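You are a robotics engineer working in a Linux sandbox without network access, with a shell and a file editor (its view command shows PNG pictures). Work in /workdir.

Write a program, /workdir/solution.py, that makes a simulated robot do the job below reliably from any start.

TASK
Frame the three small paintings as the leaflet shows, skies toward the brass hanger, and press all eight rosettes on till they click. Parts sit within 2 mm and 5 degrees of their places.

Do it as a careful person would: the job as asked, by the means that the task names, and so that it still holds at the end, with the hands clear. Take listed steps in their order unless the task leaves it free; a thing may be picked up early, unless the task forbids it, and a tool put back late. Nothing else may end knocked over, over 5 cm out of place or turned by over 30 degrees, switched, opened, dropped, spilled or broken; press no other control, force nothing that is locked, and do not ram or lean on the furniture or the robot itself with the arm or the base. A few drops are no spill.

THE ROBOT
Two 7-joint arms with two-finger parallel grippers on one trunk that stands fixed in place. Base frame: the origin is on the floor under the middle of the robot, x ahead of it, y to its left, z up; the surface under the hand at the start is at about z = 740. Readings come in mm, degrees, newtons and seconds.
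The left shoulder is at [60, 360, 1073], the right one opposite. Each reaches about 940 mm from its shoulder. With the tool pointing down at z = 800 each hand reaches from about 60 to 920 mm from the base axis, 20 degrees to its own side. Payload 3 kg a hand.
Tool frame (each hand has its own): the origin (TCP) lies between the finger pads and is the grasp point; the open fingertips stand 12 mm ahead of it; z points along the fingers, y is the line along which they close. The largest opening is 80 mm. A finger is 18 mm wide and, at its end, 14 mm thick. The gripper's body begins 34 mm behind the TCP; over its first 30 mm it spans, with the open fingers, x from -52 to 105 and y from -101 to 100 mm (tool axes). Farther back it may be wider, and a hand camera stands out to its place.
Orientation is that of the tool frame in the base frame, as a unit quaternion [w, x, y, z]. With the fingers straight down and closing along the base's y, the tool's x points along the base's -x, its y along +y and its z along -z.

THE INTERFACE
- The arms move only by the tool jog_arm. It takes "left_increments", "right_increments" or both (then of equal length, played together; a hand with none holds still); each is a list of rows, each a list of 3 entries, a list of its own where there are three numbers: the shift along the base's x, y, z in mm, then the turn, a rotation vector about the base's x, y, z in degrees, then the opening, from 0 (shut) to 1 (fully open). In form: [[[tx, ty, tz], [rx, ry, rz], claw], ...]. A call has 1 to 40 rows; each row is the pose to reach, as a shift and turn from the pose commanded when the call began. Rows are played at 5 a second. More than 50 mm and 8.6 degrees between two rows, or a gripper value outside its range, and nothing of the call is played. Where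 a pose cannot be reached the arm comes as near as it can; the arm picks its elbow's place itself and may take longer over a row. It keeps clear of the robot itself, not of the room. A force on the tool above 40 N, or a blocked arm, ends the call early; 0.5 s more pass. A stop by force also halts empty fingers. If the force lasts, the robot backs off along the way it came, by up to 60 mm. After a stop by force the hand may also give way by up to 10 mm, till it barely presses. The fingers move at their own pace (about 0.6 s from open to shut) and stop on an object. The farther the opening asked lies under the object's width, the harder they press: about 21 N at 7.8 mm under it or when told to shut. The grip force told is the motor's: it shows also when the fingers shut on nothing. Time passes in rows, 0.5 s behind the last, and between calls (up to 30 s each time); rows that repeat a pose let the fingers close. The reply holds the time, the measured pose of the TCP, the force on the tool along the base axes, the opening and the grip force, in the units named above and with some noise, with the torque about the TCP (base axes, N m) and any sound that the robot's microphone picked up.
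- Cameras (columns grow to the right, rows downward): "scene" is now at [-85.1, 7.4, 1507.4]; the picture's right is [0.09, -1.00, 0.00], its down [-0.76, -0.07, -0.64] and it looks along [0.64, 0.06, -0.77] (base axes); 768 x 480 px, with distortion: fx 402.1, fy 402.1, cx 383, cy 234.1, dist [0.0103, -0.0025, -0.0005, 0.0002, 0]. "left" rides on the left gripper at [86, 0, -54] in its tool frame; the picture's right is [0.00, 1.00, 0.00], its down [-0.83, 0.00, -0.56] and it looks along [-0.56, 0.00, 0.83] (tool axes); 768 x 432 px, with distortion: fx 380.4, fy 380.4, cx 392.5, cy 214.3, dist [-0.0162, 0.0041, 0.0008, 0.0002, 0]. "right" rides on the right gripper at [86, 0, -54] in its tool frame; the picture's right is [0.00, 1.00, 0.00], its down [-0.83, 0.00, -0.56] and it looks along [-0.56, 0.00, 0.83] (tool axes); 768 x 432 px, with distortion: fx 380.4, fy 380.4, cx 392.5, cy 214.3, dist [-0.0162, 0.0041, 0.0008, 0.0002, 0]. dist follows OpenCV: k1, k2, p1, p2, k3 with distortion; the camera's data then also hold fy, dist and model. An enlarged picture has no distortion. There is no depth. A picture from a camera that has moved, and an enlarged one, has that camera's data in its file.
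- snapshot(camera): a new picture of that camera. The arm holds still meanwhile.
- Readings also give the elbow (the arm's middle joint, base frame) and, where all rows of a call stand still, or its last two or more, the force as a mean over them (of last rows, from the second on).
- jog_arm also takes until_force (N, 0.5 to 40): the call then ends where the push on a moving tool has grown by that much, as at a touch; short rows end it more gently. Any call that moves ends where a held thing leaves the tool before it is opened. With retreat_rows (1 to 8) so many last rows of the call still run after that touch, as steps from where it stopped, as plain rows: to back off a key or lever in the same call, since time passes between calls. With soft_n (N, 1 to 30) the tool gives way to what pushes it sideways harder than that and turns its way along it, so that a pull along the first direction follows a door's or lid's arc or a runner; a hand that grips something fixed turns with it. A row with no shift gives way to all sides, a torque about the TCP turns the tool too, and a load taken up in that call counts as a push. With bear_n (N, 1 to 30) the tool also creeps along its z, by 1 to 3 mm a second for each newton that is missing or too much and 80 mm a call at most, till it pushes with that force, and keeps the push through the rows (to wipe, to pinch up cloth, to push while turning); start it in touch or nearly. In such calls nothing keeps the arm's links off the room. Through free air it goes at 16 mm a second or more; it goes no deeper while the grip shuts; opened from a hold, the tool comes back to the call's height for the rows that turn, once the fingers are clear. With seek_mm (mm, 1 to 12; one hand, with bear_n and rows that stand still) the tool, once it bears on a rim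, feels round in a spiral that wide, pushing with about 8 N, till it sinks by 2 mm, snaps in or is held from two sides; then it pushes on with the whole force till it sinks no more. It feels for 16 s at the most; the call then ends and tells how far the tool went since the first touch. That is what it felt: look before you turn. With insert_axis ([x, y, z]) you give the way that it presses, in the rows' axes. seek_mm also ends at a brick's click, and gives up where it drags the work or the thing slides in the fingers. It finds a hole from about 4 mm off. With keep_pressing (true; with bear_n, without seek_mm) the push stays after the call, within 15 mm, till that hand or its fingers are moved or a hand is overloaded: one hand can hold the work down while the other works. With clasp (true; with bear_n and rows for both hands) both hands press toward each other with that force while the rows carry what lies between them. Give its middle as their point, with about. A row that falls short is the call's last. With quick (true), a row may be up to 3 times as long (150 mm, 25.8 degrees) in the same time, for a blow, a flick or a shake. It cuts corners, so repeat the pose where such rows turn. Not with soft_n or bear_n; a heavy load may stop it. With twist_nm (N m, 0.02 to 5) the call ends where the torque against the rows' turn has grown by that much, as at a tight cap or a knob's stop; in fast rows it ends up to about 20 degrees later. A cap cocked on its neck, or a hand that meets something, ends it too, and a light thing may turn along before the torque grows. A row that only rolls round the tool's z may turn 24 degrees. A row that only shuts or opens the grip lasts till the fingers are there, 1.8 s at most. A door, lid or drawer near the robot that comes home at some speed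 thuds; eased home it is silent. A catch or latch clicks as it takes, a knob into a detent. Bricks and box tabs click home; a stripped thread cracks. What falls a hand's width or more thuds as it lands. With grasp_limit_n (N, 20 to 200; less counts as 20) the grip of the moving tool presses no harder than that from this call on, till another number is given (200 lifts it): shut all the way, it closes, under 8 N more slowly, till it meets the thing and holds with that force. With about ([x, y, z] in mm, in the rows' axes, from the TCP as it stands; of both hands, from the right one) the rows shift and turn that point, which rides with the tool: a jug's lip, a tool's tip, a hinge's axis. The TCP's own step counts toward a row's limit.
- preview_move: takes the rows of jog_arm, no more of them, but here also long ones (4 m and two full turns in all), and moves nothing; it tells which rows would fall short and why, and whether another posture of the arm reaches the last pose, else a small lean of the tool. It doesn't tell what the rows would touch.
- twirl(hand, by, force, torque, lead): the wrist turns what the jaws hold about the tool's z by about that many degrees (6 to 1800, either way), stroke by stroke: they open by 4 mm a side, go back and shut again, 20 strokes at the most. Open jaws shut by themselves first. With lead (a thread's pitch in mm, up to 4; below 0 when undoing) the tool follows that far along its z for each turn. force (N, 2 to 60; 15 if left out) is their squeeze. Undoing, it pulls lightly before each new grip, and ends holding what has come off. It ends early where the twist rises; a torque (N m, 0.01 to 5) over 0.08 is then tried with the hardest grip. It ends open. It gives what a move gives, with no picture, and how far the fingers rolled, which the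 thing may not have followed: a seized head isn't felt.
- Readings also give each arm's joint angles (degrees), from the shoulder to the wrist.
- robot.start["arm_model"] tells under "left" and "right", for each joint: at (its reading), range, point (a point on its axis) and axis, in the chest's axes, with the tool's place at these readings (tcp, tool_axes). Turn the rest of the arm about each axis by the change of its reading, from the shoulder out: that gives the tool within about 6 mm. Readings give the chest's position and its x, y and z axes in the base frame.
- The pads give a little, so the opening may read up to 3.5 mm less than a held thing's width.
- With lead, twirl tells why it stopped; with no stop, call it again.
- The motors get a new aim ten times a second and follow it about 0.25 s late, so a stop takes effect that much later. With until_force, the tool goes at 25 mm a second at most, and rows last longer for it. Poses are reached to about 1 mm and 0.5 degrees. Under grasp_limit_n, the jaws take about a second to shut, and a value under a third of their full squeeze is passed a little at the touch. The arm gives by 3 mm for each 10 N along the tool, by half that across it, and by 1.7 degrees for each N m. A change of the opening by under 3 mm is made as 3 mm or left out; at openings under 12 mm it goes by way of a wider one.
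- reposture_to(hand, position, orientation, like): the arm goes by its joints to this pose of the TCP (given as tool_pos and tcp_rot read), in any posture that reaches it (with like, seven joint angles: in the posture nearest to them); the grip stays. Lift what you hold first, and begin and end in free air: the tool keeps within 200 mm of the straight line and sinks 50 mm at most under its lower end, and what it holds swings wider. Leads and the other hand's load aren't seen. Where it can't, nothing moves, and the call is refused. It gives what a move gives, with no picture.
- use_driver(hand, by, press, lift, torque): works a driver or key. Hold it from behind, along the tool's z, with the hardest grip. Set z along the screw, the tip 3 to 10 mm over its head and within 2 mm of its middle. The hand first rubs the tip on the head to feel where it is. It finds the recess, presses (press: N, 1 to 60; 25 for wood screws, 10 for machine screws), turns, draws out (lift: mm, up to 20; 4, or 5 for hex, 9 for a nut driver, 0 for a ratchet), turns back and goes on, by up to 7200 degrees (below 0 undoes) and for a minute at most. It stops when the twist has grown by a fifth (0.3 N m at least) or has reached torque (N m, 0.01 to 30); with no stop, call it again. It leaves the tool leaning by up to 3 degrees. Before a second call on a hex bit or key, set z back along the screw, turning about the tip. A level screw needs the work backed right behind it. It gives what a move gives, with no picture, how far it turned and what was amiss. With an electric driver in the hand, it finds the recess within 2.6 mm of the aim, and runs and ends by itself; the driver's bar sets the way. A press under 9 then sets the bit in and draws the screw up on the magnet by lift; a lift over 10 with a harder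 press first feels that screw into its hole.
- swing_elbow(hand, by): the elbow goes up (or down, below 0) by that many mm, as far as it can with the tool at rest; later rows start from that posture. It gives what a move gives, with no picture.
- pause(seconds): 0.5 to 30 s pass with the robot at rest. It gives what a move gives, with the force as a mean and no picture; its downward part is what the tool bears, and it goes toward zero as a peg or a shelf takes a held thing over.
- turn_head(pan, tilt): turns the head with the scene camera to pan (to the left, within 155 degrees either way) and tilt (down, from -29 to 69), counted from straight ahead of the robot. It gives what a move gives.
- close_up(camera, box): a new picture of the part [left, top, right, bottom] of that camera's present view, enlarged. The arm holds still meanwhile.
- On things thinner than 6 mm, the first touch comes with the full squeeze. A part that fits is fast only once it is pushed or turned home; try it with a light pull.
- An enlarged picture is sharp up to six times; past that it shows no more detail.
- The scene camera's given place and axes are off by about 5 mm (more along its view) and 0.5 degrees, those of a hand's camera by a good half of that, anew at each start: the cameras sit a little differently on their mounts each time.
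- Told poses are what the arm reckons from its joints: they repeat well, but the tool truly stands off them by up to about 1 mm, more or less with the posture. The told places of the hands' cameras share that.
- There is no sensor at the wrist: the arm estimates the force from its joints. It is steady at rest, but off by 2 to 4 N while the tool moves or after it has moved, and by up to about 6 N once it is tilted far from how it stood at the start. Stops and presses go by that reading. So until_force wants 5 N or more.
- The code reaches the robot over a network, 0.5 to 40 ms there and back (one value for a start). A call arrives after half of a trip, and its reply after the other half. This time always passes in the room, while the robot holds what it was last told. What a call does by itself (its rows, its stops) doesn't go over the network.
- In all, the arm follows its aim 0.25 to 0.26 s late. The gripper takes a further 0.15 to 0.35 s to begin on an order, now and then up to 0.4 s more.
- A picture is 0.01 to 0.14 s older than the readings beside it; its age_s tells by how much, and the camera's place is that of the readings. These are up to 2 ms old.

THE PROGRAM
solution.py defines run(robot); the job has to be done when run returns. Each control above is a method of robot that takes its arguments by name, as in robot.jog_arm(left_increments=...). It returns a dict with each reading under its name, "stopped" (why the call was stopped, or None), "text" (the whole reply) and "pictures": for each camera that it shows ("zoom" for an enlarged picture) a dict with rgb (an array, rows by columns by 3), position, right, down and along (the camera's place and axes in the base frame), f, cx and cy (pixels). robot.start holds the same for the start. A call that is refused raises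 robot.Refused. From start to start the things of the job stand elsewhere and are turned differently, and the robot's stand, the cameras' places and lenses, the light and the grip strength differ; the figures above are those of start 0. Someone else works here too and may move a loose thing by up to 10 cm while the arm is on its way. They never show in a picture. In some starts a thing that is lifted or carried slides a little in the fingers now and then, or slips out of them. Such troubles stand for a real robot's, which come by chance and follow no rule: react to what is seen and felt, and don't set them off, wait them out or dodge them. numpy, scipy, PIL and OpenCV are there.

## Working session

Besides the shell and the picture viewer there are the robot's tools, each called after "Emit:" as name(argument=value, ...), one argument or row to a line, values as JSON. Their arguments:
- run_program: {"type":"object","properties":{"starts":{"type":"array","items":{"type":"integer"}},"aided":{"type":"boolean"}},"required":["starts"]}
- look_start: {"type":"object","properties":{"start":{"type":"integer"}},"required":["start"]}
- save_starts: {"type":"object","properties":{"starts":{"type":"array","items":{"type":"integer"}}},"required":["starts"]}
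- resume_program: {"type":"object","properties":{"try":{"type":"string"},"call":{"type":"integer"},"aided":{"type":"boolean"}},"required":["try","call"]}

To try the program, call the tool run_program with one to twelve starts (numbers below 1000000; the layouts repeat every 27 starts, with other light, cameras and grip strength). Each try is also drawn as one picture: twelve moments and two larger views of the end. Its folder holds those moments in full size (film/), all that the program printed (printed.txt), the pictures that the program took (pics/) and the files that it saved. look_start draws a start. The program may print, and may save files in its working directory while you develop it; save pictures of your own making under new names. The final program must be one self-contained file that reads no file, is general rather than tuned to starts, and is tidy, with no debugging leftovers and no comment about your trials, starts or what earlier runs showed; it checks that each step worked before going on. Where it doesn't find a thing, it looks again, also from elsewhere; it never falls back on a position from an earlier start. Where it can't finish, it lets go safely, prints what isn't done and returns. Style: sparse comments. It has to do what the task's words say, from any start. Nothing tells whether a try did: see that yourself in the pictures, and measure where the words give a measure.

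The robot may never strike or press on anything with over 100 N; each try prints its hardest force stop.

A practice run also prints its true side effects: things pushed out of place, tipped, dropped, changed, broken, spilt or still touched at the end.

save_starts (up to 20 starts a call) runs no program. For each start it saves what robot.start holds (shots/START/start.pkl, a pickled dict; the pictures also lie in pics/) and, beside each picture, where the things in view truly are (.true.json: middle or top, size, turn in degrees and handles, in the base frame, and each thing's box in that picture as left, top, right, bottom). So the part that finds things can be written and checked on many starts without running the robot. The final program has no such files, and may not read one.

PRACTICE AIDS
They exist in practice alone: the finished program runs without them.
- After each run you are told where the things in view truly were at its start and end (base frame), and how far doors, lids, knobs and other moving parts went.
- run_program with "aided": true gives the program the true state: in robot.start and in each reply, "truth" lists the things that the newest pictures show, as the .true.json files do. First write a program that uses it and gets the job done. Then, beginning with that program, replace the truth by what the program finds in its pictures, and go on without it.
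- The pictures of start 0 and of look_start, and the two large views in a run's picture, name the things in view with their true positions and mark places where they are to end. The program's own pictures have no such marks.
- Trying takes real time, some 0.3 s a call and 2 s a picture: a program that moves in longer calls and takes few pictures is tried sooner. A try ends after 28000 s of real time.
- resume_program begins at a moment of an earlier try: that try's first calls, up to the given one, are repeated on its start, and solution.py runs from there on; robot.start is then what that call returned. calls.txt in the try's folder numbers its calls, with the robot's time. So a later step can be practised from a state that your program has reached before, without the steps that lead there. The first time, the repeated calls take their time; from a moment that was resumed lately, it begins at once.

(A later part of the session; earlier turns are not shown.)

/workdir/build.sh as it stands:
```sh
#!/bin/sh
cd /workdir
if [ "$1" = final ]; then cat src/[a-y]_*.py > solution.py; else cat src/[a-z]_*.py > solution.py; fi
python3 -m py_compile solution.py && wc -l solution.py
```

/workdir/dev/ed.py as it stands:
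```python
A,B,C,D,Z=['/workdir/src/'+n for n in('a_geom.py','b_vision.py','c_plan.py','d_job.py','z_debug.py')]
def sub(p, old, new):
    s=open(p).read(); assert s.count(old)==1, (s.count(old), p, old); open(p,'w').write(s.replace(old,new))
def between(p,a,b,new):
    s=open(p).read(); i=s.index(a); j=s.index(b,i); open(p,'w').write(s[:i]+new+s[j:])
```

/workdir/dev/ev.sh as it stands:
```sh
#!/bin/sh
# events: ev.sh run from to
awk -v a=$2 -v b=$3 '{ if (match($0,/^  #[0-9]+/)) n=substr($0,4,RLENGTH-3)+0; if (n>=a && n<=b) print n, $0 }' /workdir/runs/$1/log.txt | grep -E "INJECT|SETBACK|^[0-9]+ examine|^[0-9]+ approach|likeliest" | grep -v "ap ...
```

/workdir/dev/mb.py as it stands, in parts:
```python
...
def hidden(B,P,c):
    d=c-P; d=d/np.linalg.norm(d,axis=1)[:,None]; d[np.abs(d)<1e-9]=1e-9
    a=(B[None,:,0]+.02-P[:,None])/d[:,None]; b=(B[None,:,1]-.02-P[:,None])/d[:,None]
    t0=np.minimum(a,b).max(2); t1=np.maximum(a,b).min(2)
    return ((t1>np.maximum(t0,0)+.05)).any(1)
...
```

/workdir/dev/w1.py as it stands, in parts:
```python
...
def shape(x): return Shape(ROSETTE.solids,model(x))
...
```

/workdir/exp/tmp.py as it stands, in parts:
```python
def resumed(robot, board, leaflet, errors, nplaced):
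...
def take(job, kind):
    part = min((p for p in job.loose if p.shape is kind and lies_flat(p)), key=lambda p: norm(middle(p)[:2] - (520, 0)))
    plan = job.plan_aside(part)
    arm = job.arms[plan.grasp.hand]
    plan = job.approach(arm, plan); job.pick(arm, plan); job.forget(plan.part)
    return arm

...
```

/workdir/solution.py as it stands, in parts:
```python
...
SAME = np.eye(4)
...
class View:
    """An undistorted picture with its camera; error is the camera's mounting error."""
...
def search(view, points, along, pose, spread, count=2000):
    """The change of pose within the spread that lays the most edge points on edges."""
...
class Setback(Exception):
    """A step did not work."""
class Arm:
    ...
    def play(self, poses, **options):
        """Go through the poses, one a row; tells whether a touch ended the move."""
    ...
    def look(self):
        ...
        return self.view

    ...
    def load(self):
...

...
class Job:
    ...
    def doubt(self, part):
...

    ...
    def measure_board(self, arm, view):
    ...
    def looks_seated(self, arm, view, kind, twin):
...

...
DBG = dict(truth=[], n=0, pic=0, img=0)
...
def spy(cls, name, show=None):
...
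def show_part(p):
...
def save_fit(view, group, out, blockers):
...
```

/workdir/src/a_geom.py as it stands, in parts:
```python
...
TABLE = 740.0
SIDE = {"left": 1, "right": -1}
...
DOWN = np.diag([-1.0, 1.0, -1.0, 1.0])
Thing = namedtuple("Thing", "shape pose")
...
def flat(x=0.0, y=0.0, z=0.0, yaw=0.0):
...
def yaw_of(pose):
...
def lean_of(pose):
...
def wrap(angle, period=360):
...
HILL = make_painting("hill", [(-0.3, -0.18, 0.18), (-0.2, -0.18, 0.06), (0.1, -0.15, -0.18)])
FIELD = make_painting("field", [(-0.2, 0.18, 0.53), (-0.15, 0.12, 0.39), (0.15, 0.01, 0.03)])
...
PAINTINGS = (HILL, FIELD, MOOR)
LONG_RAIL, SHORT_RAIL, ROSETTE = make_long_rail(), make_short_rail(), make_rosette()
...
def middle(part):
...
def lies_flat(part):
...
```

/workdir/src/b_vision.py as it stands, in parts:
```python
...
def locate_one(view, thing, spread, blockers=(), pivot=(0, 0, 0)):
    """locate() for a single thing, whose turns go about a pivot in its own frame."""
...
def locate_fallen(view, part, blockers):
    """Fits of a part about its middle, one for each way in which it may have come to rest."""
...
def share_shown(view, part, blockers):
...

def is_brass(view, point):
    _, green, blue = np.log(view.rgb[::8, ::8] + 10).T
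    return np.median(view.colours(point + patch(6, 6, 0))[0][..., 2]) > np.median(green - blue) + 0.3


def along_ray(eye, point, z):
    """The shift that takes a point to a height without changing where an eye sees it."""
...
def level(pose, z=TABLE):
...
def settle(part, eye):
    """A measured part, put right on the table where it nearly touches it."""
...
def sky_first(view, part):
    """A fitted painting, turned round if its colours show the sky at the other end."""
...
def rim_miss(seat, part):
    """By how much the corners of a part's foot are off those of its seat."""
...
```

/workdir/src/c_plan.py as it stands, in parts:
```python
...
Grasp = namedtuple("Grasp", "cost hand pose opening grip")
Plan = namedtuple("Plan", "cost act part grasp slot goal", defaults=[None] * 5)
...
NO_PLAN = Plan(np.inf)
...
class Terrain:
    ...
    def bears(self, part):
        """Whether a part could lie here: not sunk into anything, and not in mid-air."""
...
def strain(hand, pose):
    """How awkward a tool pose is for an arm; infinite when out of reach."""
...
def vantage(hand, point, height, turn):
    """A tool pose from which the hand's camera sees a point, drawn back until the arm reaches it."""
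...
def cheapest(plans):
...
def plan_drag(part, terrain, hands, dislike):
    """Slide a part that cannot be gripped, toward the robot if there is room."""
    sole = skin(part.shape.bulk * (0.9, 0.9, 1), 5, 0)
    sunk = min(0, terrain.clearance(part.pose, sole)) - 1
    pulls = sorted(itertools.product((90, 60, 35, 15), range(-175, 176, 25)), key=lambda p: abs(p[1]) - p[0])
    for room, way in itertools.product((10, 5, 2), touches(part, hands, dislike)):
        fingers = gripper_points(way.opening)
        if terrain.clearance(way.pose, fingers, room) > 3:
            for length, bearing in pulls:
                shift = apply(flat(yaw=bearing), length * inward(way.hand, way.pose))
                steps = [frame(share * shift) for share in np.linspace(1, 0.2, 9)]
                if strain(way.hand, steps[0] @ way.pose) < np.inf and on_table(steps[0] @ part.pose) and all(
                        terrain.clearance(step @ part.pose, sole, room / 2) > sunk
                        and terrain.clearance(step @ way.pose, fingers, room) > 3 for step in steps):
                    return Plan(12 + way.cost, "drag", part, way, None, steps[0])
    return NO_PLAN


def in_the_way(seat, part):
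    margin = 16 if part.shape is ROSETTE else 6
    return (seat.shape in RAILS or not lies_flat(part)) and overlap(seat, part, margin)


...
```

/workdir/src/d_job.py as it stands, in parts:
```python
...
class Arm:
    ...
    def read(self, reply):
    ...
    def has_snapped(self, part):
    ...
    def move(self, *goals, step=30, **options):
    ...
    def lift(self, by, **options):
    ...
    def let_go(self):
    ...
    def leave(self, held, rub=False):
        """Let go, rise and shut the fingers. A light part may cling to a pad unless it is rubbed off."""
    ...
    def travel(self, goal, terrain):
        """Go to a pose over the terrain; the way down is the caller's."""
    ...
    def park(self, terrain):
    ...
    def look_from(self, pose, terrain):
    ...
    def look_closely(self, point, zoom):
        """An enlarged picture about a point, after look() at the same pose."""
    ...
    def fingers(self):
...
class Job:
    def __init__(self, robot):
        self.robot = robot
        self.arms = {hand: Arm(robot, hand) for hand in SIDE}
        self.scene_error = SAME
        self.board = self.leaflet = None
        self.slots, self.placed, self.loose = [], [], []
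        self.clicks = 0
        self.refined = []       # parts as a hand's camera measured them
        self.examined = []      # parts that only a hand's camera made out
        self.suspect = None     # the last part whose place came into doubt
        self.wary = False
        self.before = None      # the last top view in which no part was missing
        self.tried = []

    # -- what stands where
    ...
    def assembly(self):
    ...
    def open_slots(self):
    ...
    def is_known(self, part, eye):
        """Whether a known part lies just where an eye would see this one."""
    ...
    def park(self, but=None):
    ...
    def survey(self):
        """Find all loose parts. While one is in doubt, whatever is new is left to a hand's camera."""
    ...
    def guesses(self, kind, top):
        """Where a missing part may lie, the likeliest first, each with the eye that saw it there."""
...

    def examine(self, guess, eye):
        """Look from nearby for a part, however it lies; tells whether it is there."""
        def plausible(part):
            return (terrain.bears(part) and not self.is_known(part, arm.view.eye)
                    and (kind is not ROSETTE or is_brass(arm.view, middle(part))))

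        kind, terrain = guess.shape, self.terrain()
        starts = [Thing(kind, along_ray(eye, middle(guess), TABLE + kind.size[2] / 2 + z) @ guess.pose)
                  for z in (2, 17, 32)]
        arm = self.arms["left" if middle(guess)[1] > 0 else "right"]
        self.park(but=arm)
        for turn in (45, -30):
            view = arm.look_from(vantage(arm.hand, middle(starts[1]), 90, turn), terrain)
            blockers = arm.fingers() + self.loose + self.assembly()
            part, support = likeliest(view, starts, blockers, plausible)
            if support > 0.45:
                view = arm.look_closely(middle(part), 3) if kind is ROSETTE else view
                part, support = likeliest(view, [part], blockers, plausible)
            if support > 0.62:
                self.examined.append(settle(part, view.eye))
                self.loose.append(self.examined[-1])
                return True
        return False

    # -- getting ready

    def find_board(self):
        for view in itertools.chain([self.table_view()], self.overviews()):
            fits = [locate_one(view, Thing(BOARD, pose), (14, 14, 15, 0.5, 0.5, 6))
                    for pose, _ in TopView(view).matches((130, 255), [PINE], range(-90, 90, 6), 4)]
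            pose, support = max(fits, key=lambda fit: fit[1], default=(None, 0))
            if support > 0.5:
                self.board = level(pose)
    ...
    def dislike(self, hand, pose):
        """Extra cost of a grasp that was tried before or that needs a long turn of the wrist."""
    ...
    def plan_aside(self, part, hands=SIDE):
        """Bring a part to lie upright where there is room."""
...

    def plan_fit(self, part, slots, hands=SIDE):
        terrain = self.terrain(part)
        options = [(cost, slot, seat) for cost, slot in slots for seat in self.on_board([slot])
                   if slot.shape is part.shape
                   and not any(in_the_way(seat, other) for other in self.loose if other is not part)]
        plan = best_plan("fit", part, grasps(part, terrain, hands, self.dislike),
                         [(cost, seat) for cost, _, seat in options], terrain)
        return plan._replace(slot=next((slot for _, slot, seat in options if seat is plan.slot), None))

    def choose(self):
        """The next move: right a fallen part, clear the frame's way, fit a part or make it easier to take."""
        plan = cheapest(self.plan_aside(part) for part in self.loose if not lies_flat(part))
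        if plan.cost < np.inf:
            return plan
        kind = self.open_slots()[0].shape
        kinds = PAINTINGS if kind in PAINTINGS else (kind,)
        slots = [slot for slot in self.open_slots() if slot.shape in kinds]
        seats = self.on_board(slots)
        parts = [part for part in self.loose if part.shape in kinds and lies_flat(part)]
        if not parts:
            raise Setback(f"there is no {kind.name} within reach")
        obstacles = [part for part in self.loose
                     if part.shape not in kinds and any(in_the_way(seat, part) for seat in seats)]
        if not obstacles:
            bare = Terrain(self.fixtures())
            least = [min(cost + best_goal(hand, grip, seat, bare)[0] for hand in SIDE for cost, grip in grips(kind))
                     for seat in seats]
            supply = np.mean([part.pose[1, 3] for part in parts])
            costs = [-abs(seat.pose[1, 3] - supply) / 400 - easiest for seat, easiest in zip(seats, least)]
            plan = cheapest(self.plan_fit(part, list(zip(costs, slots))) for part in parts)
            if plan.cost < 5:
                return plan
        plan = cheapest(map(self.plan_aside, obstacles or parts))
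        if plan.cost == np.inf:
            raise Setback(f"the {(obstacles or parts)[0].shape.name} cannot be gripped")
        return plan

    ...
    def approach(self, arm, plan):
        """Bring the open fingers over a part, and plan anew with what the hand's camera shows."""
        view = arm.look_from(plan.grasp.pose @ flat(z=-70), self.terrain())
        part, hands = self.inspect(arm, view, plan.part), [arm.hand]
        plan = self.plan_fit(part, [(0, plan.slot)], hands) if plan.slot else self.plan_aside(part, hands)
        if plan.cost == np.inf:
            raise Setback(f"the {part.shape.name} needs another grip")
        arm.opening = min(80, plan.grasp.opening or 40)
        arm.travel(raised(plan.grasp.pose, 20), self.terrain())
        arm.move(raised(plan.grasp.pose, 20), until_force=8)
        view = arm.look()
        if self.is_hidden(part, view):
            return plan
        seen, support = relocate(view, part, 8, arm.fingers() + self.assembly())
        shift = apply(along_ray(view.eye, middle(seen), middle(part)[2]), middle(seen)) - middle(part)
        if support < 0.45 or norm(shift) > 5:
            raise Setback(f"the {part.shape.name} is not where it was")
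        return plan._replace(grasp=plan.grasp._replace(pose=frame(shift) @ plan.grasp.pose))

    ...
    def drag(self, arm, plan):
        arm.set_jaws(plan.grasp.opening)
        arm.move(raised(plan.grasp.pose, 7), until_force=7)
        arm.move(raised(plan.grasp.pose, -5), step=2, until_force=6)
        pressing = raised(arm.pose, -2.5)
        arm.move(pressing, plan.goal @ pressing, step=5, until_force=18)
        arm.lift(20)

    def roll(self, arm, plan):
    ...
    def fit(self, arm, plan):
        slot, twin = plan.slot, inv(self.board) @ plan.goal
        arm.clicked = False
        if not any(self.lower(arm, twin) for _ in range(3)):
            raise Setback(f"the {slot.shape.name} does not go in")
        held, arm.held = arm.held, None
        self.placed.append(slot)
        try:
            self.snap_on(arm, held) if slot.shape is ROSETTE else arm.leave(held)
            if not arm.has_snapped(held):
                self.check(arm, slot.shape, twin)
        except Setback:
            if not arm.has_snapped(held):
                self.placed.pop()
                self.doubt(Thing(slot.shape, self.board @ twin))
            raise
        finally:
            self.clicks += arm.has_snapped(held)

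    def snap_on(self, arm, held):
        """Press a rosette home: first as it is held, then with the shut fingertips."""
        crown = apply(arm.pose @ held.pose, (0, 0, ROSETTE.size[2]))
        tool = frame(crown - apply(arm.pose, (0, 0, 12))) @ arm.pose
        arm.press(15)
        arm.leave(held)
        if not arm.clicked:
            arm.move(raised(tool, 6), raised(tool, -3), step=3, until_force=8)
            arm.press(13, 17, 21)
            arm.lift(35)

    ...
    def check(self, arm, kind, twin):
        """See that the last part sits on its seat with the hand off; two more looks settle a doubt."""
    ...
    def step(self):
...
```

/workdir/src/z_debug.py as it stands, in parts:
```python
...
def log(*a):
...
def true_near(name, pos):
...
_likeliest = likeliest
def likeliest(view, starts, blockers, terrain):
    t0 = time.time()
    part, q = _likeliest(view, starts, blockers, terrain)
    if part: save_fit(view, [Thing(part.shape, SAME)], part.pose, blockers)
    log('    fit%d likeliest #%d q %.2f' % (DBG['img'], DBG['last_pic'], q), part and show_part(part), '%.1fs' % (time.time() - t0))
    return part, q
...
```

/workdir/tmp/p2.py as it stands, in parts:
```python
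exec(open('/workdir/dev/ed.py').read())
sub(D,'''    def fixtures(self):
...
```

View /workdir/tmp/a.png

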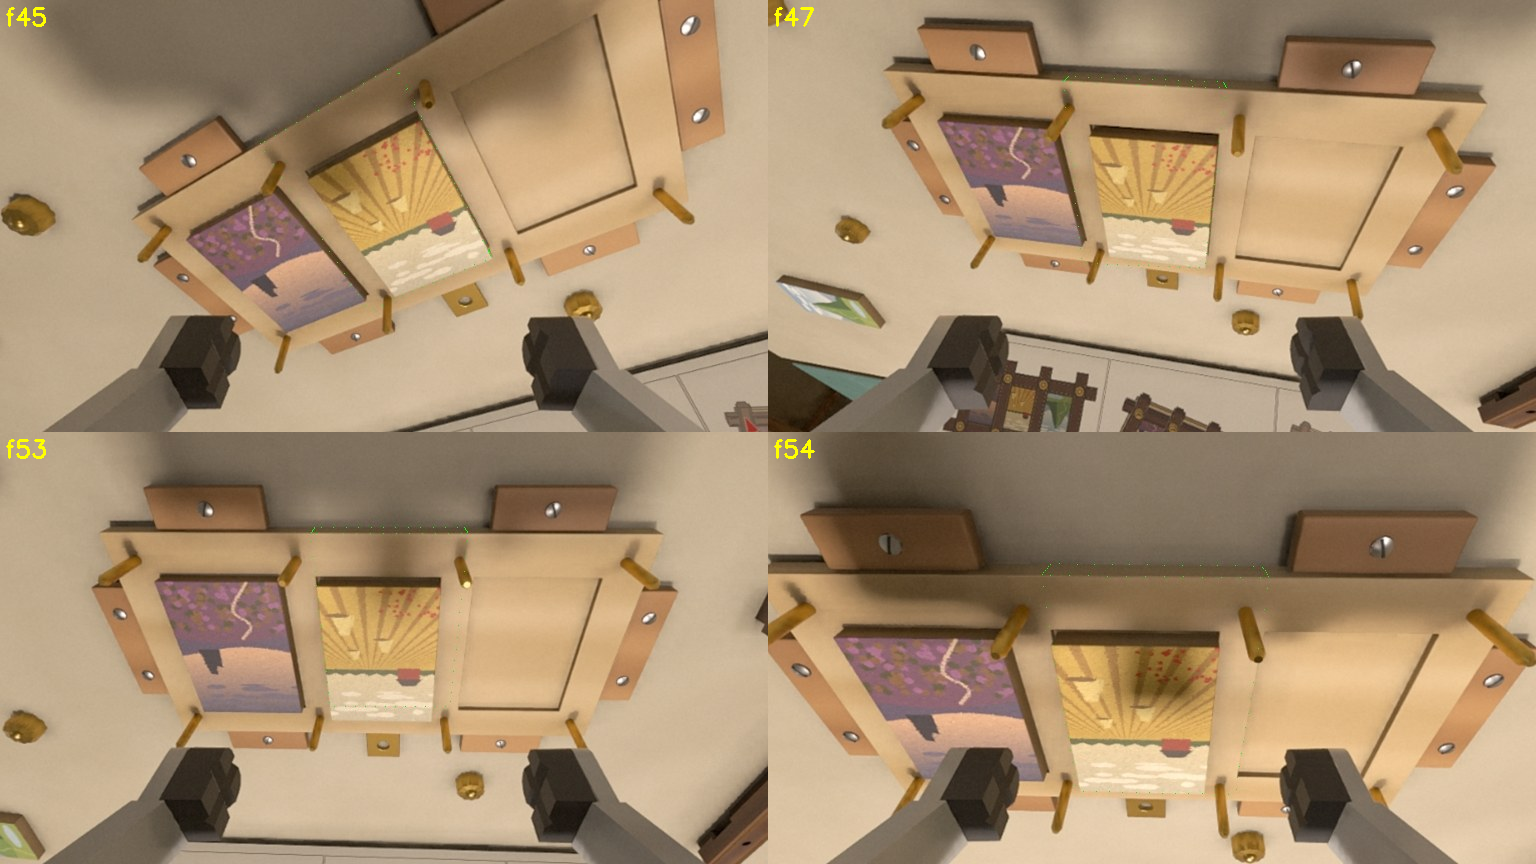

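```bash
cd /workdir && cat > dev/w6.py <<'EOF'
import re,glob,numpy as np,collections
R=collections.defaultdict(list)
for f in glob.glob('/workdir/runs/0[23][089]_*/log.txt'):
    for m in re.finditer(r'fit\d+ (check|looks_seated) ([a-z ]+) q ([\d.]+) d \[([^\]]*)\]',open(f).read()):
        d=np.fromstring(m[4],sep=' '); k=m[2].split()[-1] if 'painting' in m[2] else m[2]
        L,W={'painting':(83,58),'long rail':(293,24),'short rail':(168,24),'rosette':(20,20)}[k]
        R[m[1],k].append(d[2]+np.radians(abs(d[3])*W/2+abs(d[4])*.38*L))
for k in sorted(R): print(k,len(R[k]),np.percentile(R[k],[0,50,90,97,100]).round(2))
EOF
python3 dev/w6.py; sh dev/ev.sh 030_start35 30 560 150; sh dev/ev.sh 030_start38 50 100 150; grep -B3 -A3 "passed its limit" runs/030_start34/log.txt | cut -c1-220
```

```text
('check', 'long rail') 30 [-0.15  0.16  0.43  0.59  0.61]
('check', 'painting') 46 [-0.78 -0.27  0.3   0.66  0.73]
('check', 'short rail') 60 [-0.36  0.05  0.41  0.72  0.88]
('looks_seated', 'long rail') 14 [-0.23  0.06  0.45  0.51  0.54]
('looks_seated', 'painting') 22 [-0.8  -0.08  0.45  0.75  0.86]
('looks_seated', 'short rail') 28 [-0.44 -0.05  0.22  0.37  0.48]
38 SETBACK the right arm did not get there: stopped in row 3 (right hand): the held thing left the tool; the commanded pose is now the measured one
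44 fit26 likeliest #45 q 0.8 hill painting at [ 630.0 -306.2 743.5 1.4] tip 0 foot -0.5 0.8s
44 fit27 likeliest #45 q 0.8 hill painting at [ 630.0 -306.2 743.5 1.4] tip 0 foot -0.6 0.2s
44 examine hill painting guess [ 630.4 -307.4 756.2 0.9] -> hill painting at [ 629.3 -306.3 744.5 1.4] tip 0 foot 0.0 T [629.0, -307.0, 744.0] yaw -89
136 SETBACK the moor painting slipped out of the fingers
145 fit66 likeliest #146 q 0.8 moor painting at [523.6 0.4 744.0 105.0] tip 0 foot -0.2 0.8s
145 fit67 likeliest #146 q 0.8 moor painting at [523.6 0.4 744.0 105.0] tip 0 foot -0.2 0.2s
145 examine moor painting guess [524. 1. 744.5 104. ] -> moor painting at [523.2 0.7 744.5 105.0] tip 0 foot 0.0 T [524.0, 0.0, 744.0] yaw 15.0 tilt 0
188 approach SET_ASIDE short rail at [745.0 201.7 749. 7.7] tip 0 foot 0.0 -> [530. 0.] cost 0.4 left tool [745.0 201.6 760.5 7.7] open 40 grip [ 0. 2
209 approach SET_ASIDE rosette at [ 640.3 -121.4 746.7 -13.7] tip 0 foot 0.0 -> [455. 25.] cost 3.6 right tool [ 638.1 -121.1 758.8 94.2] open 29 grip
308 SETBACK the short rail slipped out of the fingers
316 fit132 likeliest #317 q 0.8 short rail at [737.4 213.4 749.0 -1.8] tip 179 foot 18.2 3.6s
316 fit133 likeliest #317 q 0.8 short rail at [737.5 213.4 748.8 -1.8] tip 179 foot 18.1 2.7s
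316 examine short rail guess [736. 213. 749. 0.] -> short rail at [737.3 213.4 749.2 -1.8] tip 179 foot 18.4 T [737.0, 214.0, 749.0] yaw 178.0 tilt 18
324 approach FLIP short rail at [734.5 215.2 752.8 -2.1] tip 175 foot 25.6 -> [430. -75.] cost 18.3 right tool [660.4 218.2 764.3 177.8] open 36 grip 
342 fit138 likeliest #343 q 0.9 short rail at [401.0 -54.3 748.6 133.1] tip 0 foot -0.2 7.2s
342 fit139 likeliest #343 q 0.9 short rail at [401.1 -54.3 748.6 133.1] tip 0 foot -0.2 1.5s
342 examine short rail guess [396. -59. 749. 133.] -> short rail at [400.8 -54.5 749. 133.1] tip 0 foot 0.0 T [401.0, -56.0, 749.0] yaw -47.0 tilt 0 z
355 SETBACK the short rail slipped out of the fingers
362 fit143 likeliest #363 q 0.9 short rail at [745.4 369.4 749.1 6.5] tip 6 foot 1.6 3.0s
362 fit144 likeliest #363 q 0.9 short rail at [745.5 370.3 748.7 6.5] tip 0 foot -0.2 0.9s
362 examine short rail guess [744. 373. 749. 7.] -> short rail at [745.2 370.3 749. 6.5] tip 0 foot 0.0 T [746.0, 370.0, 749.0] yaw 7.0 tilt 0 z [740.
374 SETBACK the short rail slipped out of the fingers
382 fit148 likeliest #383 q 0.9 short rail at [734.1 278.3 752.2 6.2] tip 89 foot 24.3 3.5s
382 fit149 likeliest #383 q 0.9 short rail at [734.3 278.2 752.3 6.2] tip 88 foot 24.8 1.2s
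382 examine short rail guess [748. 281. 749. 7.] -> short rail at [733.9 278.2 752.8 6.2] tip 88 foot 25.4 T [735.0, 279.0, 752.0] yaw 6.0 tilt 90 z [
390 approach ROLL short rail at [734.5 278.5 752.1 6.1] tip 89 foot 24.0 -> [-4.0 37.7] cost 0.0 left tool [737.6 251.5 771.5 6.1] open 0 grip [0. 0. 
401 fit152 likeliest #402 q 0.9 short rail at [732.2 297.4 748.8 6.2] tip 2 foot 0.3 3.4s
401 fit153 likeliest #402 q 0.9 short rail at [732.2 297.7 748.9 6.2] tip 0 foot 0.0 1.8s
401 examine short rail guess [740. 301. 749. 7.] -> short rail at [732.1 297.7 749. 6.2] tip 0 foot 0.0 T [733.0, 298.0, 749.0] yaw 6.0 tilt 0 z [740.
412 SETBACK the short rail slipped out of the fingers
420 fit156 likeliest #421 q 0.9 short rail at [732.1 298.7 749.7 6.3] tip 1 foot 1.4 3.7s
420 fit157 likeliest #421 q 0.9 short rail at [732.1 298.7 749.7 6.3] tip 1 foot 1.4 2.3s
420 examine short rail guess [732.1 297.3 761.7 6.0] -> short rail at [732.2 298.8 749. 6.3] tip 0 foot 0.0 T [733.0, 299.0, 749.0] yaw 6.0 tilt 0 z [
434 SETBACK the short rail slipped out of the fingers
442 fit161 likeliest #443 q 0.9 short rail at [501.8 134.6 749.3 3.5] tip 2 foot 1.0 3.8s
442 fit162 likeliest #443 q 0.9 short rail at [501.8 134.6 749.3 3.5] tip 2 foot 1.0 1.2s
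442 examine short rail guess [500. 133. 749. 0.] -> short rail at [501.8 134.2 749. 3.5] tip 0 foot 0.0 T [503.0, 135.0, 749.0] yaw 4.0 tilt 2 z [740.
529 SETBACK the short rail slipped out of the fingers
537 fit201 likeliest #538 q 0.6 short rail at [537.0 2.4 741.8 -86.6 ] tip 65 foot 9.5 3.6s
537 fit202 likeliest #538 q 0.9 short rail at [530.2 0.3 748.5 -89.1] tip 0 foot -0.3 1.1s
537 examine short rail guess [544.6 8.5 785.4 -79. ] -> short rail at [529.9 0.5 749. -89.1] tip 0 foot 0.0 T [531.0, 0.0, 749.0] yaw -89.0 tilt 0 z [
59 SETBACK the field painting is not where it was
67 fit33 likeliest #68 q 0.5 field painting at [ 505.9 -22. 744.2 -133.8] tip 0 foot 16.6 0.7s
67 fit34 likeliest #68 q 0.8 field painting at [ 517.2 -12.8 744.6 -137.5] tip 0 foot 7.5 0.2s
67 examine field painting guess [ 496. -31. 744.5 -139. ] -> field painting at [ 512.1 -16.4 751.8 -137.5] tip 0 foot 14.7 T [520.0, -9.0, 745.0] yaw 
76 SETBACK the field painting is not where it was
84 fit38 likeliest #85 q 0.7 field painting at [ 518.5 -10.2 747.8 -135.5] tip 0 foot 5.0 0.8s
84 fit39 likeliest #85 q 0.8 field painting at [ 520.6 -9.6 745.4 -135. ] tip 0 foot 3.2 0.6s
84 examine field painting guess [ 512.1 -16.4 751.8 -137.5] -> field painting at [ 519.9 -10.1 746.7 -135. ] tip 0 foot 4.5 T [520.0, -9.0, 745.0] yaw
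93 approach SET_ASIDE field painting at [520.6 -9.6 744.5 44.9] tip 0 foot 0.0 -> [505. 0.] cost 0.5 right tool [521.1 -9.2 756.2 44.9] open 74 grip [
measure_load tool in part [  3.53  -0.31  16.33  -0.1  -19.06   0.95] tip 1 (1.0s)
    fit212 measure_board board q 0.78 d [-0.56  0.14  0.98  0.07  0.23  0.05] at [659.21 180.03 740.98   0.35] 
sight [-0.84  0.45  1.87 -0.41  0.4  -0.  ] xy 0.95 top 1.99 (2.0s)
  #542 jog_ r n9 [0.04 0.39 2.82] {'until_force': 28} -> [713.5, 68.1, 781.5] w 18.7 F [-3.9, -0.4, 3.6] t 828.5 stopped in row 7 (right hand): the force on the tool passed its limit at 40 N (the readings are from after 
  #543 jog_ r n3 [0. 0. 0.]  -> [713.5, 68.1, 781.6] w 23.5 F [-1.2, 1.2, 0.7] t 830.1 
  #544 jog_ r n3 [ 0.  0. 45.]  -> [714.1, 67.8, 826.1] w 23.5 F [-0.2, 0.8, -0.1] t 831.2 
  #545 jog_ r n3 [0. 0. 0.]  -> [714.1, 67.8, 826.2] w 0.0 F [0.0, 0.7, 0.0] t 832.7 
```

```bash
cd /workdir && cat > tmp/p3.py <<'EOF'
exec(open('/workdir/dev/ed.py').read())
between(B,"def likeliest(view, starts","def is_brass",'''def candidates(view, blockers, starts, plausible):
    """The best few distinct fits about some guesses. Support counts less where much is hidden."""
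    fits = [(support, Thing(start.shape, pose)) for start in starts
            for pose, support in locate_fallen(view, start, blockers) if support > 0.45]
    fits = [(support * share_shown(view, part, blockers) ** 0.5, part) for support, part in fits if plausible(part)]
    best = []
    for support, part in sorted(fits, key=lambda fit: -fit[0]):
        if support > 0.45 and all(norm(middle(part) - middle(other)) > 4 or lean_of(inv(other.pose) @ part.pose) > 6
                                  for other in best):
            best.append(part)
    return [settle(part, view.eye) for part in best[:5]]


def borne_out(part, looks):
    """The support for a part over several views, each given with its blockers."""
    spread = (4, 4, 4, 5, 5, 19) if part.shape is ROSETTE else (2, 2, 2, 1.5, 1.5, 1.5)
    pivot = (0, 0, part.shape.size[2] / 2)
    supports = [locate_one(view, part, spread, blockers, pivot)[1] for view, blockers in looks]
    shares = [share_shown(view, part, blockers) + 1e-6 for view, blockers in looks]
    return np.average(supports, weights=shares) * max(shares) ** 0.5


''')
between(D,"    def examine(self, guess, eye):","    # -- getting ready",'''    def examine(self, guess, eye):
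        """Look from two sides for a part, however it lies; tells whether it is there."""
        def plausible(part):
            return (terrain.bears(part) and not self.is_known(part, arm.view.eye)
                    and (kind is not ROSETTE or is_brass(arm.view, middle(part))))

        kind, terrain = guess.shape, self.terrain()
        starts = [Thing(kind, along_ray(eye, middle(guess), TABLE + kind.size[2] / 2 + z) @ guess.pose)
                  for z in (2, 17, 32)]
        arm = self.arms["left" if middle(guess)[1] > 0 else "right"]
        self.park(but=arm)
        looks, parts = [], []
        for turn in next(self.viewpoints):
            view = arm.look_from(vantage(arm.hand, middle(starts[1]), 90, turn), terrain)
            blockers = arm.fingers() + self.loose + self.assembly()
            rough = candidates(view, blockers, starts, plausible) + parts
            if kind is ROSETTE:
                view = arm.look_closely(middle((rough + starts[1:])[0]), 3)
            looks.append((view, blockers))
            parts = candidates(view, blockers, rough[:1], plausible) + (parts if kind is ROSETTE else rough)
        support, part = max(((borne_out(part, looks), part) for part in parts),
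                            key=lambda fit: fit[0], default=(0, None))
        if support < (0.56 if kind is ROSETTE else 0.64):
            return False
        self.examined.append(sky_first(view, part))
        self.loose.append(self.examined[-1])
        return True

''')
sub(D,'''        self.tried = []
''','''        self.tried = []         # grasps that came to nothing
        self.viewpoints = itertools.cycle([(45, -30), (-45, 20), (0, 70)])
''')
sub(C,'''def in_the_way(seat, part):''','''def plan_nudge(part, seat, hands, dislike):
    """Slide a painting that has fallen nearly into its pocket the rest of the way, and jiggle it."""
    if np.abs(rim_miss(seat, part)).max() > 8:
        return NO_PLAN
    tool = flat(*middle(part), wrap(yaw_of(seat), 180)) @ flat(z=12 + part.shape.size[2] / 2) @ DOWN
    jiggles = ((0, 0, 0), (1, 1, 1), (-1, 1, -1), (-1, -1, 1), (1, -1, -1), (0, 0, 0))
    slides = [seat @ flat(2.5 * x, 2.5 * y, 0, 3 * yaw) @ inv(level(part.pose, seat[2, 3])) for x, y, yaw in jiggles]
    ways = [Grasp(strain(hand, tool) + 2 * dislike(hand, tool), hand, tool, 0, None) for hand in hands]
    return cheapest(Plan(way.cost - 4, "nudge", part, way, None, slides) for way in ways)


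def in_the_way(seat, part):''')
sub(C,'return Plan(12 + way.cost, "drag", part, way, None, steps[0])','return Plan(12 + way.cost, "drag", part, way, None, steps[:1])')
sub(D,'''        arm.move(pressing, plan.goal @ pressing, step=5, until_force=18)
        arm.lift(20)
''','''        arm.move(pressing, *(slide @ pressing for slide in plan.goal), step=5, until_force=18)
        arm.lift(20)

    def nudge(self, arm, plan):
        self.drag(arm, plan)
        arm.lift(25)
        with self.counting(plan.slot, plan.slot.pose):
            self.check(arm, plan.slot.shape, plan.slot.pose)
''')
sub(D,'''    def plan_fit(self, part, slots, hands=SIDE):''','''    def plan_rescue(self, part, hands=SIDE):
        """Nudge a fallen painting home if it is nearly there, else set the part aside."""
        nudges = [plan_nudge(part, self.board @ slot.pose, hands, self.dislike)._replace(slot=slot)
                  for slot in self.open_slots() if slot.shape is part.shape and slot.shape in PAINTINGS]
        return cheapest([self.plan_aside(part, hands), *nudges])

    def plan_fit(self, part, slots, hands=SIDE):''')
sub(D,"plan = cheapest(self.plan_aside(part) for part in self.loose if not lies_flat(part))","plan = cheapest(self.plan_rescue(part) for part in self.loose if not lies_flat(part))")
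sub(D,"plan = self.plan_fit(part, [(0, plan.slot)], hands) if plan.slot else self.plan_aside(part, hands)","plan = self.plan_fit(part, [(0, plan.slot)], hands) if plan.act == \"fit\" else self.plan_rescue(part, hands)")
between(D,"        self.placed.append(slot)\n        try:","    def snap_on",'''        with self.counting(slot, twin, lambda: arm.has_snapped(held)):
            self.snap_on(arm, held) if slot.shape is ROSETTE else arm.leave(held)
            if not arm.has_snapped(held):
                self.check(arm, slot.shape, twin)

''')
EOF
echo
```

```text
(no output)
```

```bash
cd /workdir && python3 - <<'EOF'
s=open('tmp/p3.py').read()
i=s.index('between(D,"        self.placed.append(slot)')
s=s[:i]
s=s.replace('''        with self.counting(plan.slot, plan.slot.pose):
            self.check(arm, plan.slot.shape, plan.slot.pose)
''','''        self.confirm(arm, plan.slot, plan.slot.pose)
''')
s+='''
between(D,"        self.placed.append(slot)\\n        try:","    def snap_on",\'\'\'        self.doubt(Thing(slot.shape, self.board @ twin))
        try:
            self.snap_on(arm, held) if slot.shape is ROSETTE else arm.leave(held)
        finally:
            snapped = slot.shape is ROSETTE and arm.clicked and not arm.held
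            if snapped:
                self.clicks += 1
                self.accept(slot)
        if not snapped:
            self.confirm(arm, slot, twin)

\'\'\')
between(D,"    def has_snapped","    def play(","")
between(D,"    def looks_seated","    # -- the whole",\'\'\'    def looks_seated(self, arm, view, kind, twin):
        seat = self.measure_board(arm, view, Thing(kind, self.board @ twin)) @ twin
        spread = (3, 3, 4, 2, 2, 19 if kind is ROSETTE else 2)
        pose, support = locate_one(view, Thing(kind, seat), spread, arm.fingers() + self.assembly())
        miss = rim_miss(seat, Thing(kind, pose))
        return support > 0.55 and norm(miss[:, :2], axis=1).max() < 2 and miss[:, 2].max() < 1.7

    def confirm(self, arm, slot, twin):
        """See that a part sits on its seat with the hand off; two more looks settle a doubt."""
        arm.opening = 80
        arm.lift(15, step=6)
        if not self.looks_seated(arm, arm.look(), slot.shape, twin):
            for turn in (45, -30):
                view = arm.look_from(vantage(arm.hand, (self.board @ twin)[:3, 3], 90, turn), self.terrain())
                if not self.looks_seated(arm, view, slot.shape, twin):
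                    raise Setback(f"the {slot.shape.name} does not sit right")
        self.accept(slot)

    def accept(self, slot):
        self.placed.append(slot)
        self.suspect, self.wary = None, False

\'\'\')
sub(D,\'\'\'    def measure_board(self, arm, view):
        blockers = arm.fingers() + ([arm.load()] if arm.held else [])
\'\'\',\'\'\'    def measure_board(self, arm, view, newcomer):
        blockers = [*arm.fingers(), newcomer]
\'\'\')
sub(D,"self.measure_board(arm, view) @ twin, arm.load())","self.measure_board(arm, view, arm.load()) @ twin, arm.load())")
sub(D,\'\'\'        self.clicked |= bool(re.search(r"heard:.*(snap|click)", reply["text"]))
\'\'\',\'\'\'        self.listen(reply)

    def listen(self, reply):
        self.clicked |= bool(re.search(r"heard:.*(snap|click)", reply["text"]))
\'\'\')
sub(D,\'\'\'        self.view = View(self.robot.snapshot(camera=self.hand)["pictures"][self.hand], self.error)
\'\'\',\'\'\'        reply = self.robot.snapshot(camera=self.hand)
        self.listen(reply)
        self.view = View(reply["pictures"][self.hand], self.error)
\'\'\')
sub(D,\'\'\'        return View(reply["pictures"]["zoom"], self.error)
\'\'\',\'\'\'        self.listen(reply)
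        return View(reply["pictures"]["zoom"], self.error)
\'\'\')
between(Z,"_likeliest = likeliest","spy(Job, 'survey'",\'\'\'_borne = borne_out
def borne_out(part, looks):
    q = _borne(part, looks)
    for view, blockers in looks: save_fit(view, [Thing(part.shape, SAME)], part.pose, blockers)
    log('    fit%d likeliest #%d q %.2f' % (DBG['img'], DBG['last_pic'], q), show_part(part))
    return q
\'\'\')
sub(Z,"not in ('find_parts', 'locate_fallen')","not in ('find_parts', 'locate_fallen', 'borne_out')")
sub(Z,"(p.slot.pose if p.slot else p.goal)[:2, 3]","(p.slot.pose if p.slot else np.reshape(p.goal, (-1, 4, 4))[0])[:2, 3]")
'''
open('tmp/p3.py','w').write(s)
EOF
python3 tmp/p3.py && ./build.sh && python3 -m pyflakes solution.py 2>/dev/null | head; awk 'length>118 {print FILENAME": "FNR": "length}' src/[a-d]*.py; grep -n "snapshot\|close_up" runs/030_start31/calls.txt | head -3; sed -n 84,86p runs/030_start31/calls.txt | cut -c1-200; grep ^prepare runs/030_start31/log.txt; cat exp.sh exp/e22.py
```

```text
1857 solution.py
3:3 10.8 s close_up
4:4 10.9 s close_up
5:5 11.9 s close_up
84 165.4 s pause
85 166.8 s jog_arm
86 173.2 s jog_arm
prepare (array([661.56,  30.47, 740.  ,   0.  ,   0.  ,   0.04]), array([202.2 ,  -2.99,   0.  ,   0.  ,   0.  ,   0.33]), ['hill painting', 'field painting', 'moor painting'], [array([ 2.97,  2.76, -2.39, -0.05, -0.03, -0.15]), array([-0.24, -3.03,  3.37, -0.12, -0.07, -0.05])]) (50.0s)
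#!/bin/sh
cd /workdir
cat src/[a-y]_*.py src/z_debug.py "$1" > solution.py
cat >> solution.py <<'F'

def run(robot):
    try: experiment(Spy(robot))
    except Exception: log(traceback.format_exc()); print('EXC', traceback.format_exc()[-300:])
F
python3 -m py_compile solution.py

def experiment(robot):
    job = resumed(robot, (659.25, 180.4, 740, -0.3), (206.38, -16.71, 0, 0.56), [[0.36, 0.08, -11.68, -0.02, -0.09, -0.09], [0.96, 1.61, 1.56, -0.16, -0.23, 0.37]], 9)
    rng = np.random.default_rng(SEED)
    job.survey()
    for k in range(12):
        try:
            arm = take(job, ROSETTE)
            bay = rng.choice([75, 0, -75])
            x, y = [(rng.choice([-1, 1]) * rng.uniform(33, 39), bay + rng.uniform(-25, 25)), (rng.uniform(-38, 38), bay + rng.choice([-1, 1]) * rng.uniform(20, 26)), (rng.uniform(-38, 38), rng.choice([-1, 1]) * rng.uniform(124, 131)), (rng.choice([-1, 1]) * rng.uniform(61, 67), bay + rng.uniform(-20, 20))][k % 4]
            goal = job.board @ flat(x, y, 45, yaw_of(arm.load().pose))
            arm.travel(goal @ inv(arm.held.pose), job.terrain())
            log('INJECTED DROP', x, y)
            job.doubt(arm.load()); arm.held = None; arm.set_jaws(40)
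        except Setback as e:
            log('SETBACK', e)
        if tidy(job)[-1:] in (['GAVE UP'], ['noplan']): break
SEED = 1
```

```bash
cd /workdir && cat > exp/e25.py <<'EOF'

def until(job, done, n=6):
    acts = []
    for k in range(n):
        if done(): break
        choose = job.choose
        def ch():
            p = choose(); acts.append(p.act); return p
        job.choose = ch
        try: job.step()
        except Setback as e: log('SETBACK', e); acts.append('!')
        job.choose = choose
    print(DBG['n'], ' '.join(acts), 'OK' if done() else 'FAILED', true_near('hill', np.zeros(2))[6:], true_near('field', np.zeros(2))[6:])
    return done()

def experiment(robot):
    global plan_nudge
    job = resumed(robot, (661.56, 30.47, 740, 0.04), (202.2, -2.99, 0, 0.33), [[2.97, 2.76, -2.39, -0.05, -0.03, -0.15], [-0.24, -3.03, 3.37, -0.12, -0.07, -0.05]], 0)
    job.placed = [job.slots[2]]
    job.doubt(Thing(FIELD, job.board @ flat(2, 0, 14)))
    job.wary = False
    if not until(job, lambda: len(job.placed) == 2): return
    rng = np.random.default_rng(1)
    slot = job.slots[0]
    for k in range(7):
        job.survey()
        arm = take(job, HILL)
        off = rng.uniform(-1, 1, 3) * (5, 5, 5) * rng.choice([.4, 1])
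        goal = job.board @ slot.pose @ flat(off[0], off[1], 9, off[2])
        arm.travel(goal @ inv(arm.held.pose), job.terrain())
        arm.move(goal @ inv(arm.held.pose))
        log('INJECTED DROP', off); print('drop', off.round(1))
        job.doubt(arm.load()); arm.let_go()
        if not until(job, lambda: len(job.placed) == 3): return
        job.placed.pop(); job.doubt(Thing(HILL, job.board @ slot.pose))
        keep, plan_nudge = plan_nudge, lambda *a: NO_PLAN
        ok = until(job, lambda: any(p.shape is HILL and lies_flat(p) for p in job.loose))
        plan_nudge = keep
        if not ok: return
EOF
cat exp/base.py exp/e25.py > exp/tmp.py && ./exp.sh exp/tmp.py
```

```text
(no output)
```

Emit:
resume_program(
  try="030_start31",
  call=88,
  aided=true,
)

```text
start 31: the program ran to its end; ended at 739 s after 314 calls; force stops 0; side effects: none; picture: runs/031_start31/film.png
truly, at the start (base frame, mm): small hill painting middle [855.0, -315.0, 744.0], turned 170.0 degrees; small field painting middle [468.0, -70.0, 744.0], turned 52.0 degrees; small moor painting middle [727.0, -463.0, 744.0], turned -122.0 degrees; long frame rail middle [442.0, 258.0, 749.0], turned -95.0 degrees; long frame rail middle [622.0, 369.0, 749.0], turned -85.0 degrees; short frame rail middle [538.0, 373.0, 749.0], turned -108.0 degrees; short frame rail middle [860.0, 523.0, 749.0], turned 10.0 degrees; short frame rail middle [773.0, 301.0, 749.0], turned -4.0 degrees; short frame rail middle [871.0, 411.0, 749.0], turned -10.0 degrees; brass rosette middle [780.0, 91.0, 747.0], turned 171.0 degrees; brass rosette middle [542.0, -218.0, 747.0], turned 176.0 degrees; brass rosette middle [571.0, -257.0, 747.0], turned 23.0 degrees;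 brass rosette middle [402.0, -287.0, 747.0], turned -29.0 degrees; brass rosette middle [614.0, -279.0, 747.0], turned -55.0 degrees; brass rosette middle [570.0, -145.0, 747.0], turned -143.0 degrees; brass rosette middle [594.0, -373.0, 747.0], turned -135.0 degrees
truly, at the end (base frame, mm): small hill painting middle [660.0, 105.0, 750.0], turned -90.0 degrees; small field painting middle [660.0, 29.0, 750.0], turned -90.0 degrees; small moor painting middle [660.0, -45.0, 750.0], turned -90.0 degrees; long frame rail middle [711.0, 30.0, 758.0], turned -90.0 degrees; long frame rail middle [611.0, 30.0, 758.0], turned -90.0 degrees; short frame rail middle [661.0, -8.0, 758.0], turned 0.0 degrees; short frame rail middle [661.0, -83.0, 758.0], turned 0.0 degrees; brass rosette middle [780.0, 91.0, 747.0], turned 171.0 degrees; brass rosette middle [542.0, -218.0, 747.0], turned 176.0 degrees; brass rosette middle [571.0, -257.0, 747.0], turned 23.0 degrees; brass rosette middle [402.0, -287.0, 747.0], turned -29.0 degrees; brass rosette middle [614.0, -279.0, 747.0], turned -55.0 degrees; brass rosette middle [570.0, -145.0, 747.0], turned -143.0 degrees; brass rosette middle [594.0, -373.0, 747.0], turned -135.0 degrees; brass rosette middle [728.0, -205.0, 747.0], turned 156.0 degrees; frame back board middle [675.0, 30.0, 757.0], turned -90.0 degrees
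57 nudge ! nudge OK [855.0, -315.0, 744.0] yaw 170.0 tilt 0 z [740.0, 749.0] [660.0, 31.0, 750.0] yaw -90.0 tilt 0 z [746.0, 755.0]
drop [ 0.1  4.5 -3.6]
133 nudge ! nudge OK [660.0, 105.0, 750.0] yaw -90.0 tilt 0 z [746.0, 755.0] [660.0, 30.0, 750.0] yaw -90.0 tilt 0 z [746.0, 755.0]
314 set_aside fit fit fit fit fit FAILED [660.0, 105.0, 750.0] yaw -90.0 tilt 0 z [746.0, 755.0] [660.0, 29.0, 750.0] yaw -90.0 tilt 0 z [746.0, 755.0]
```

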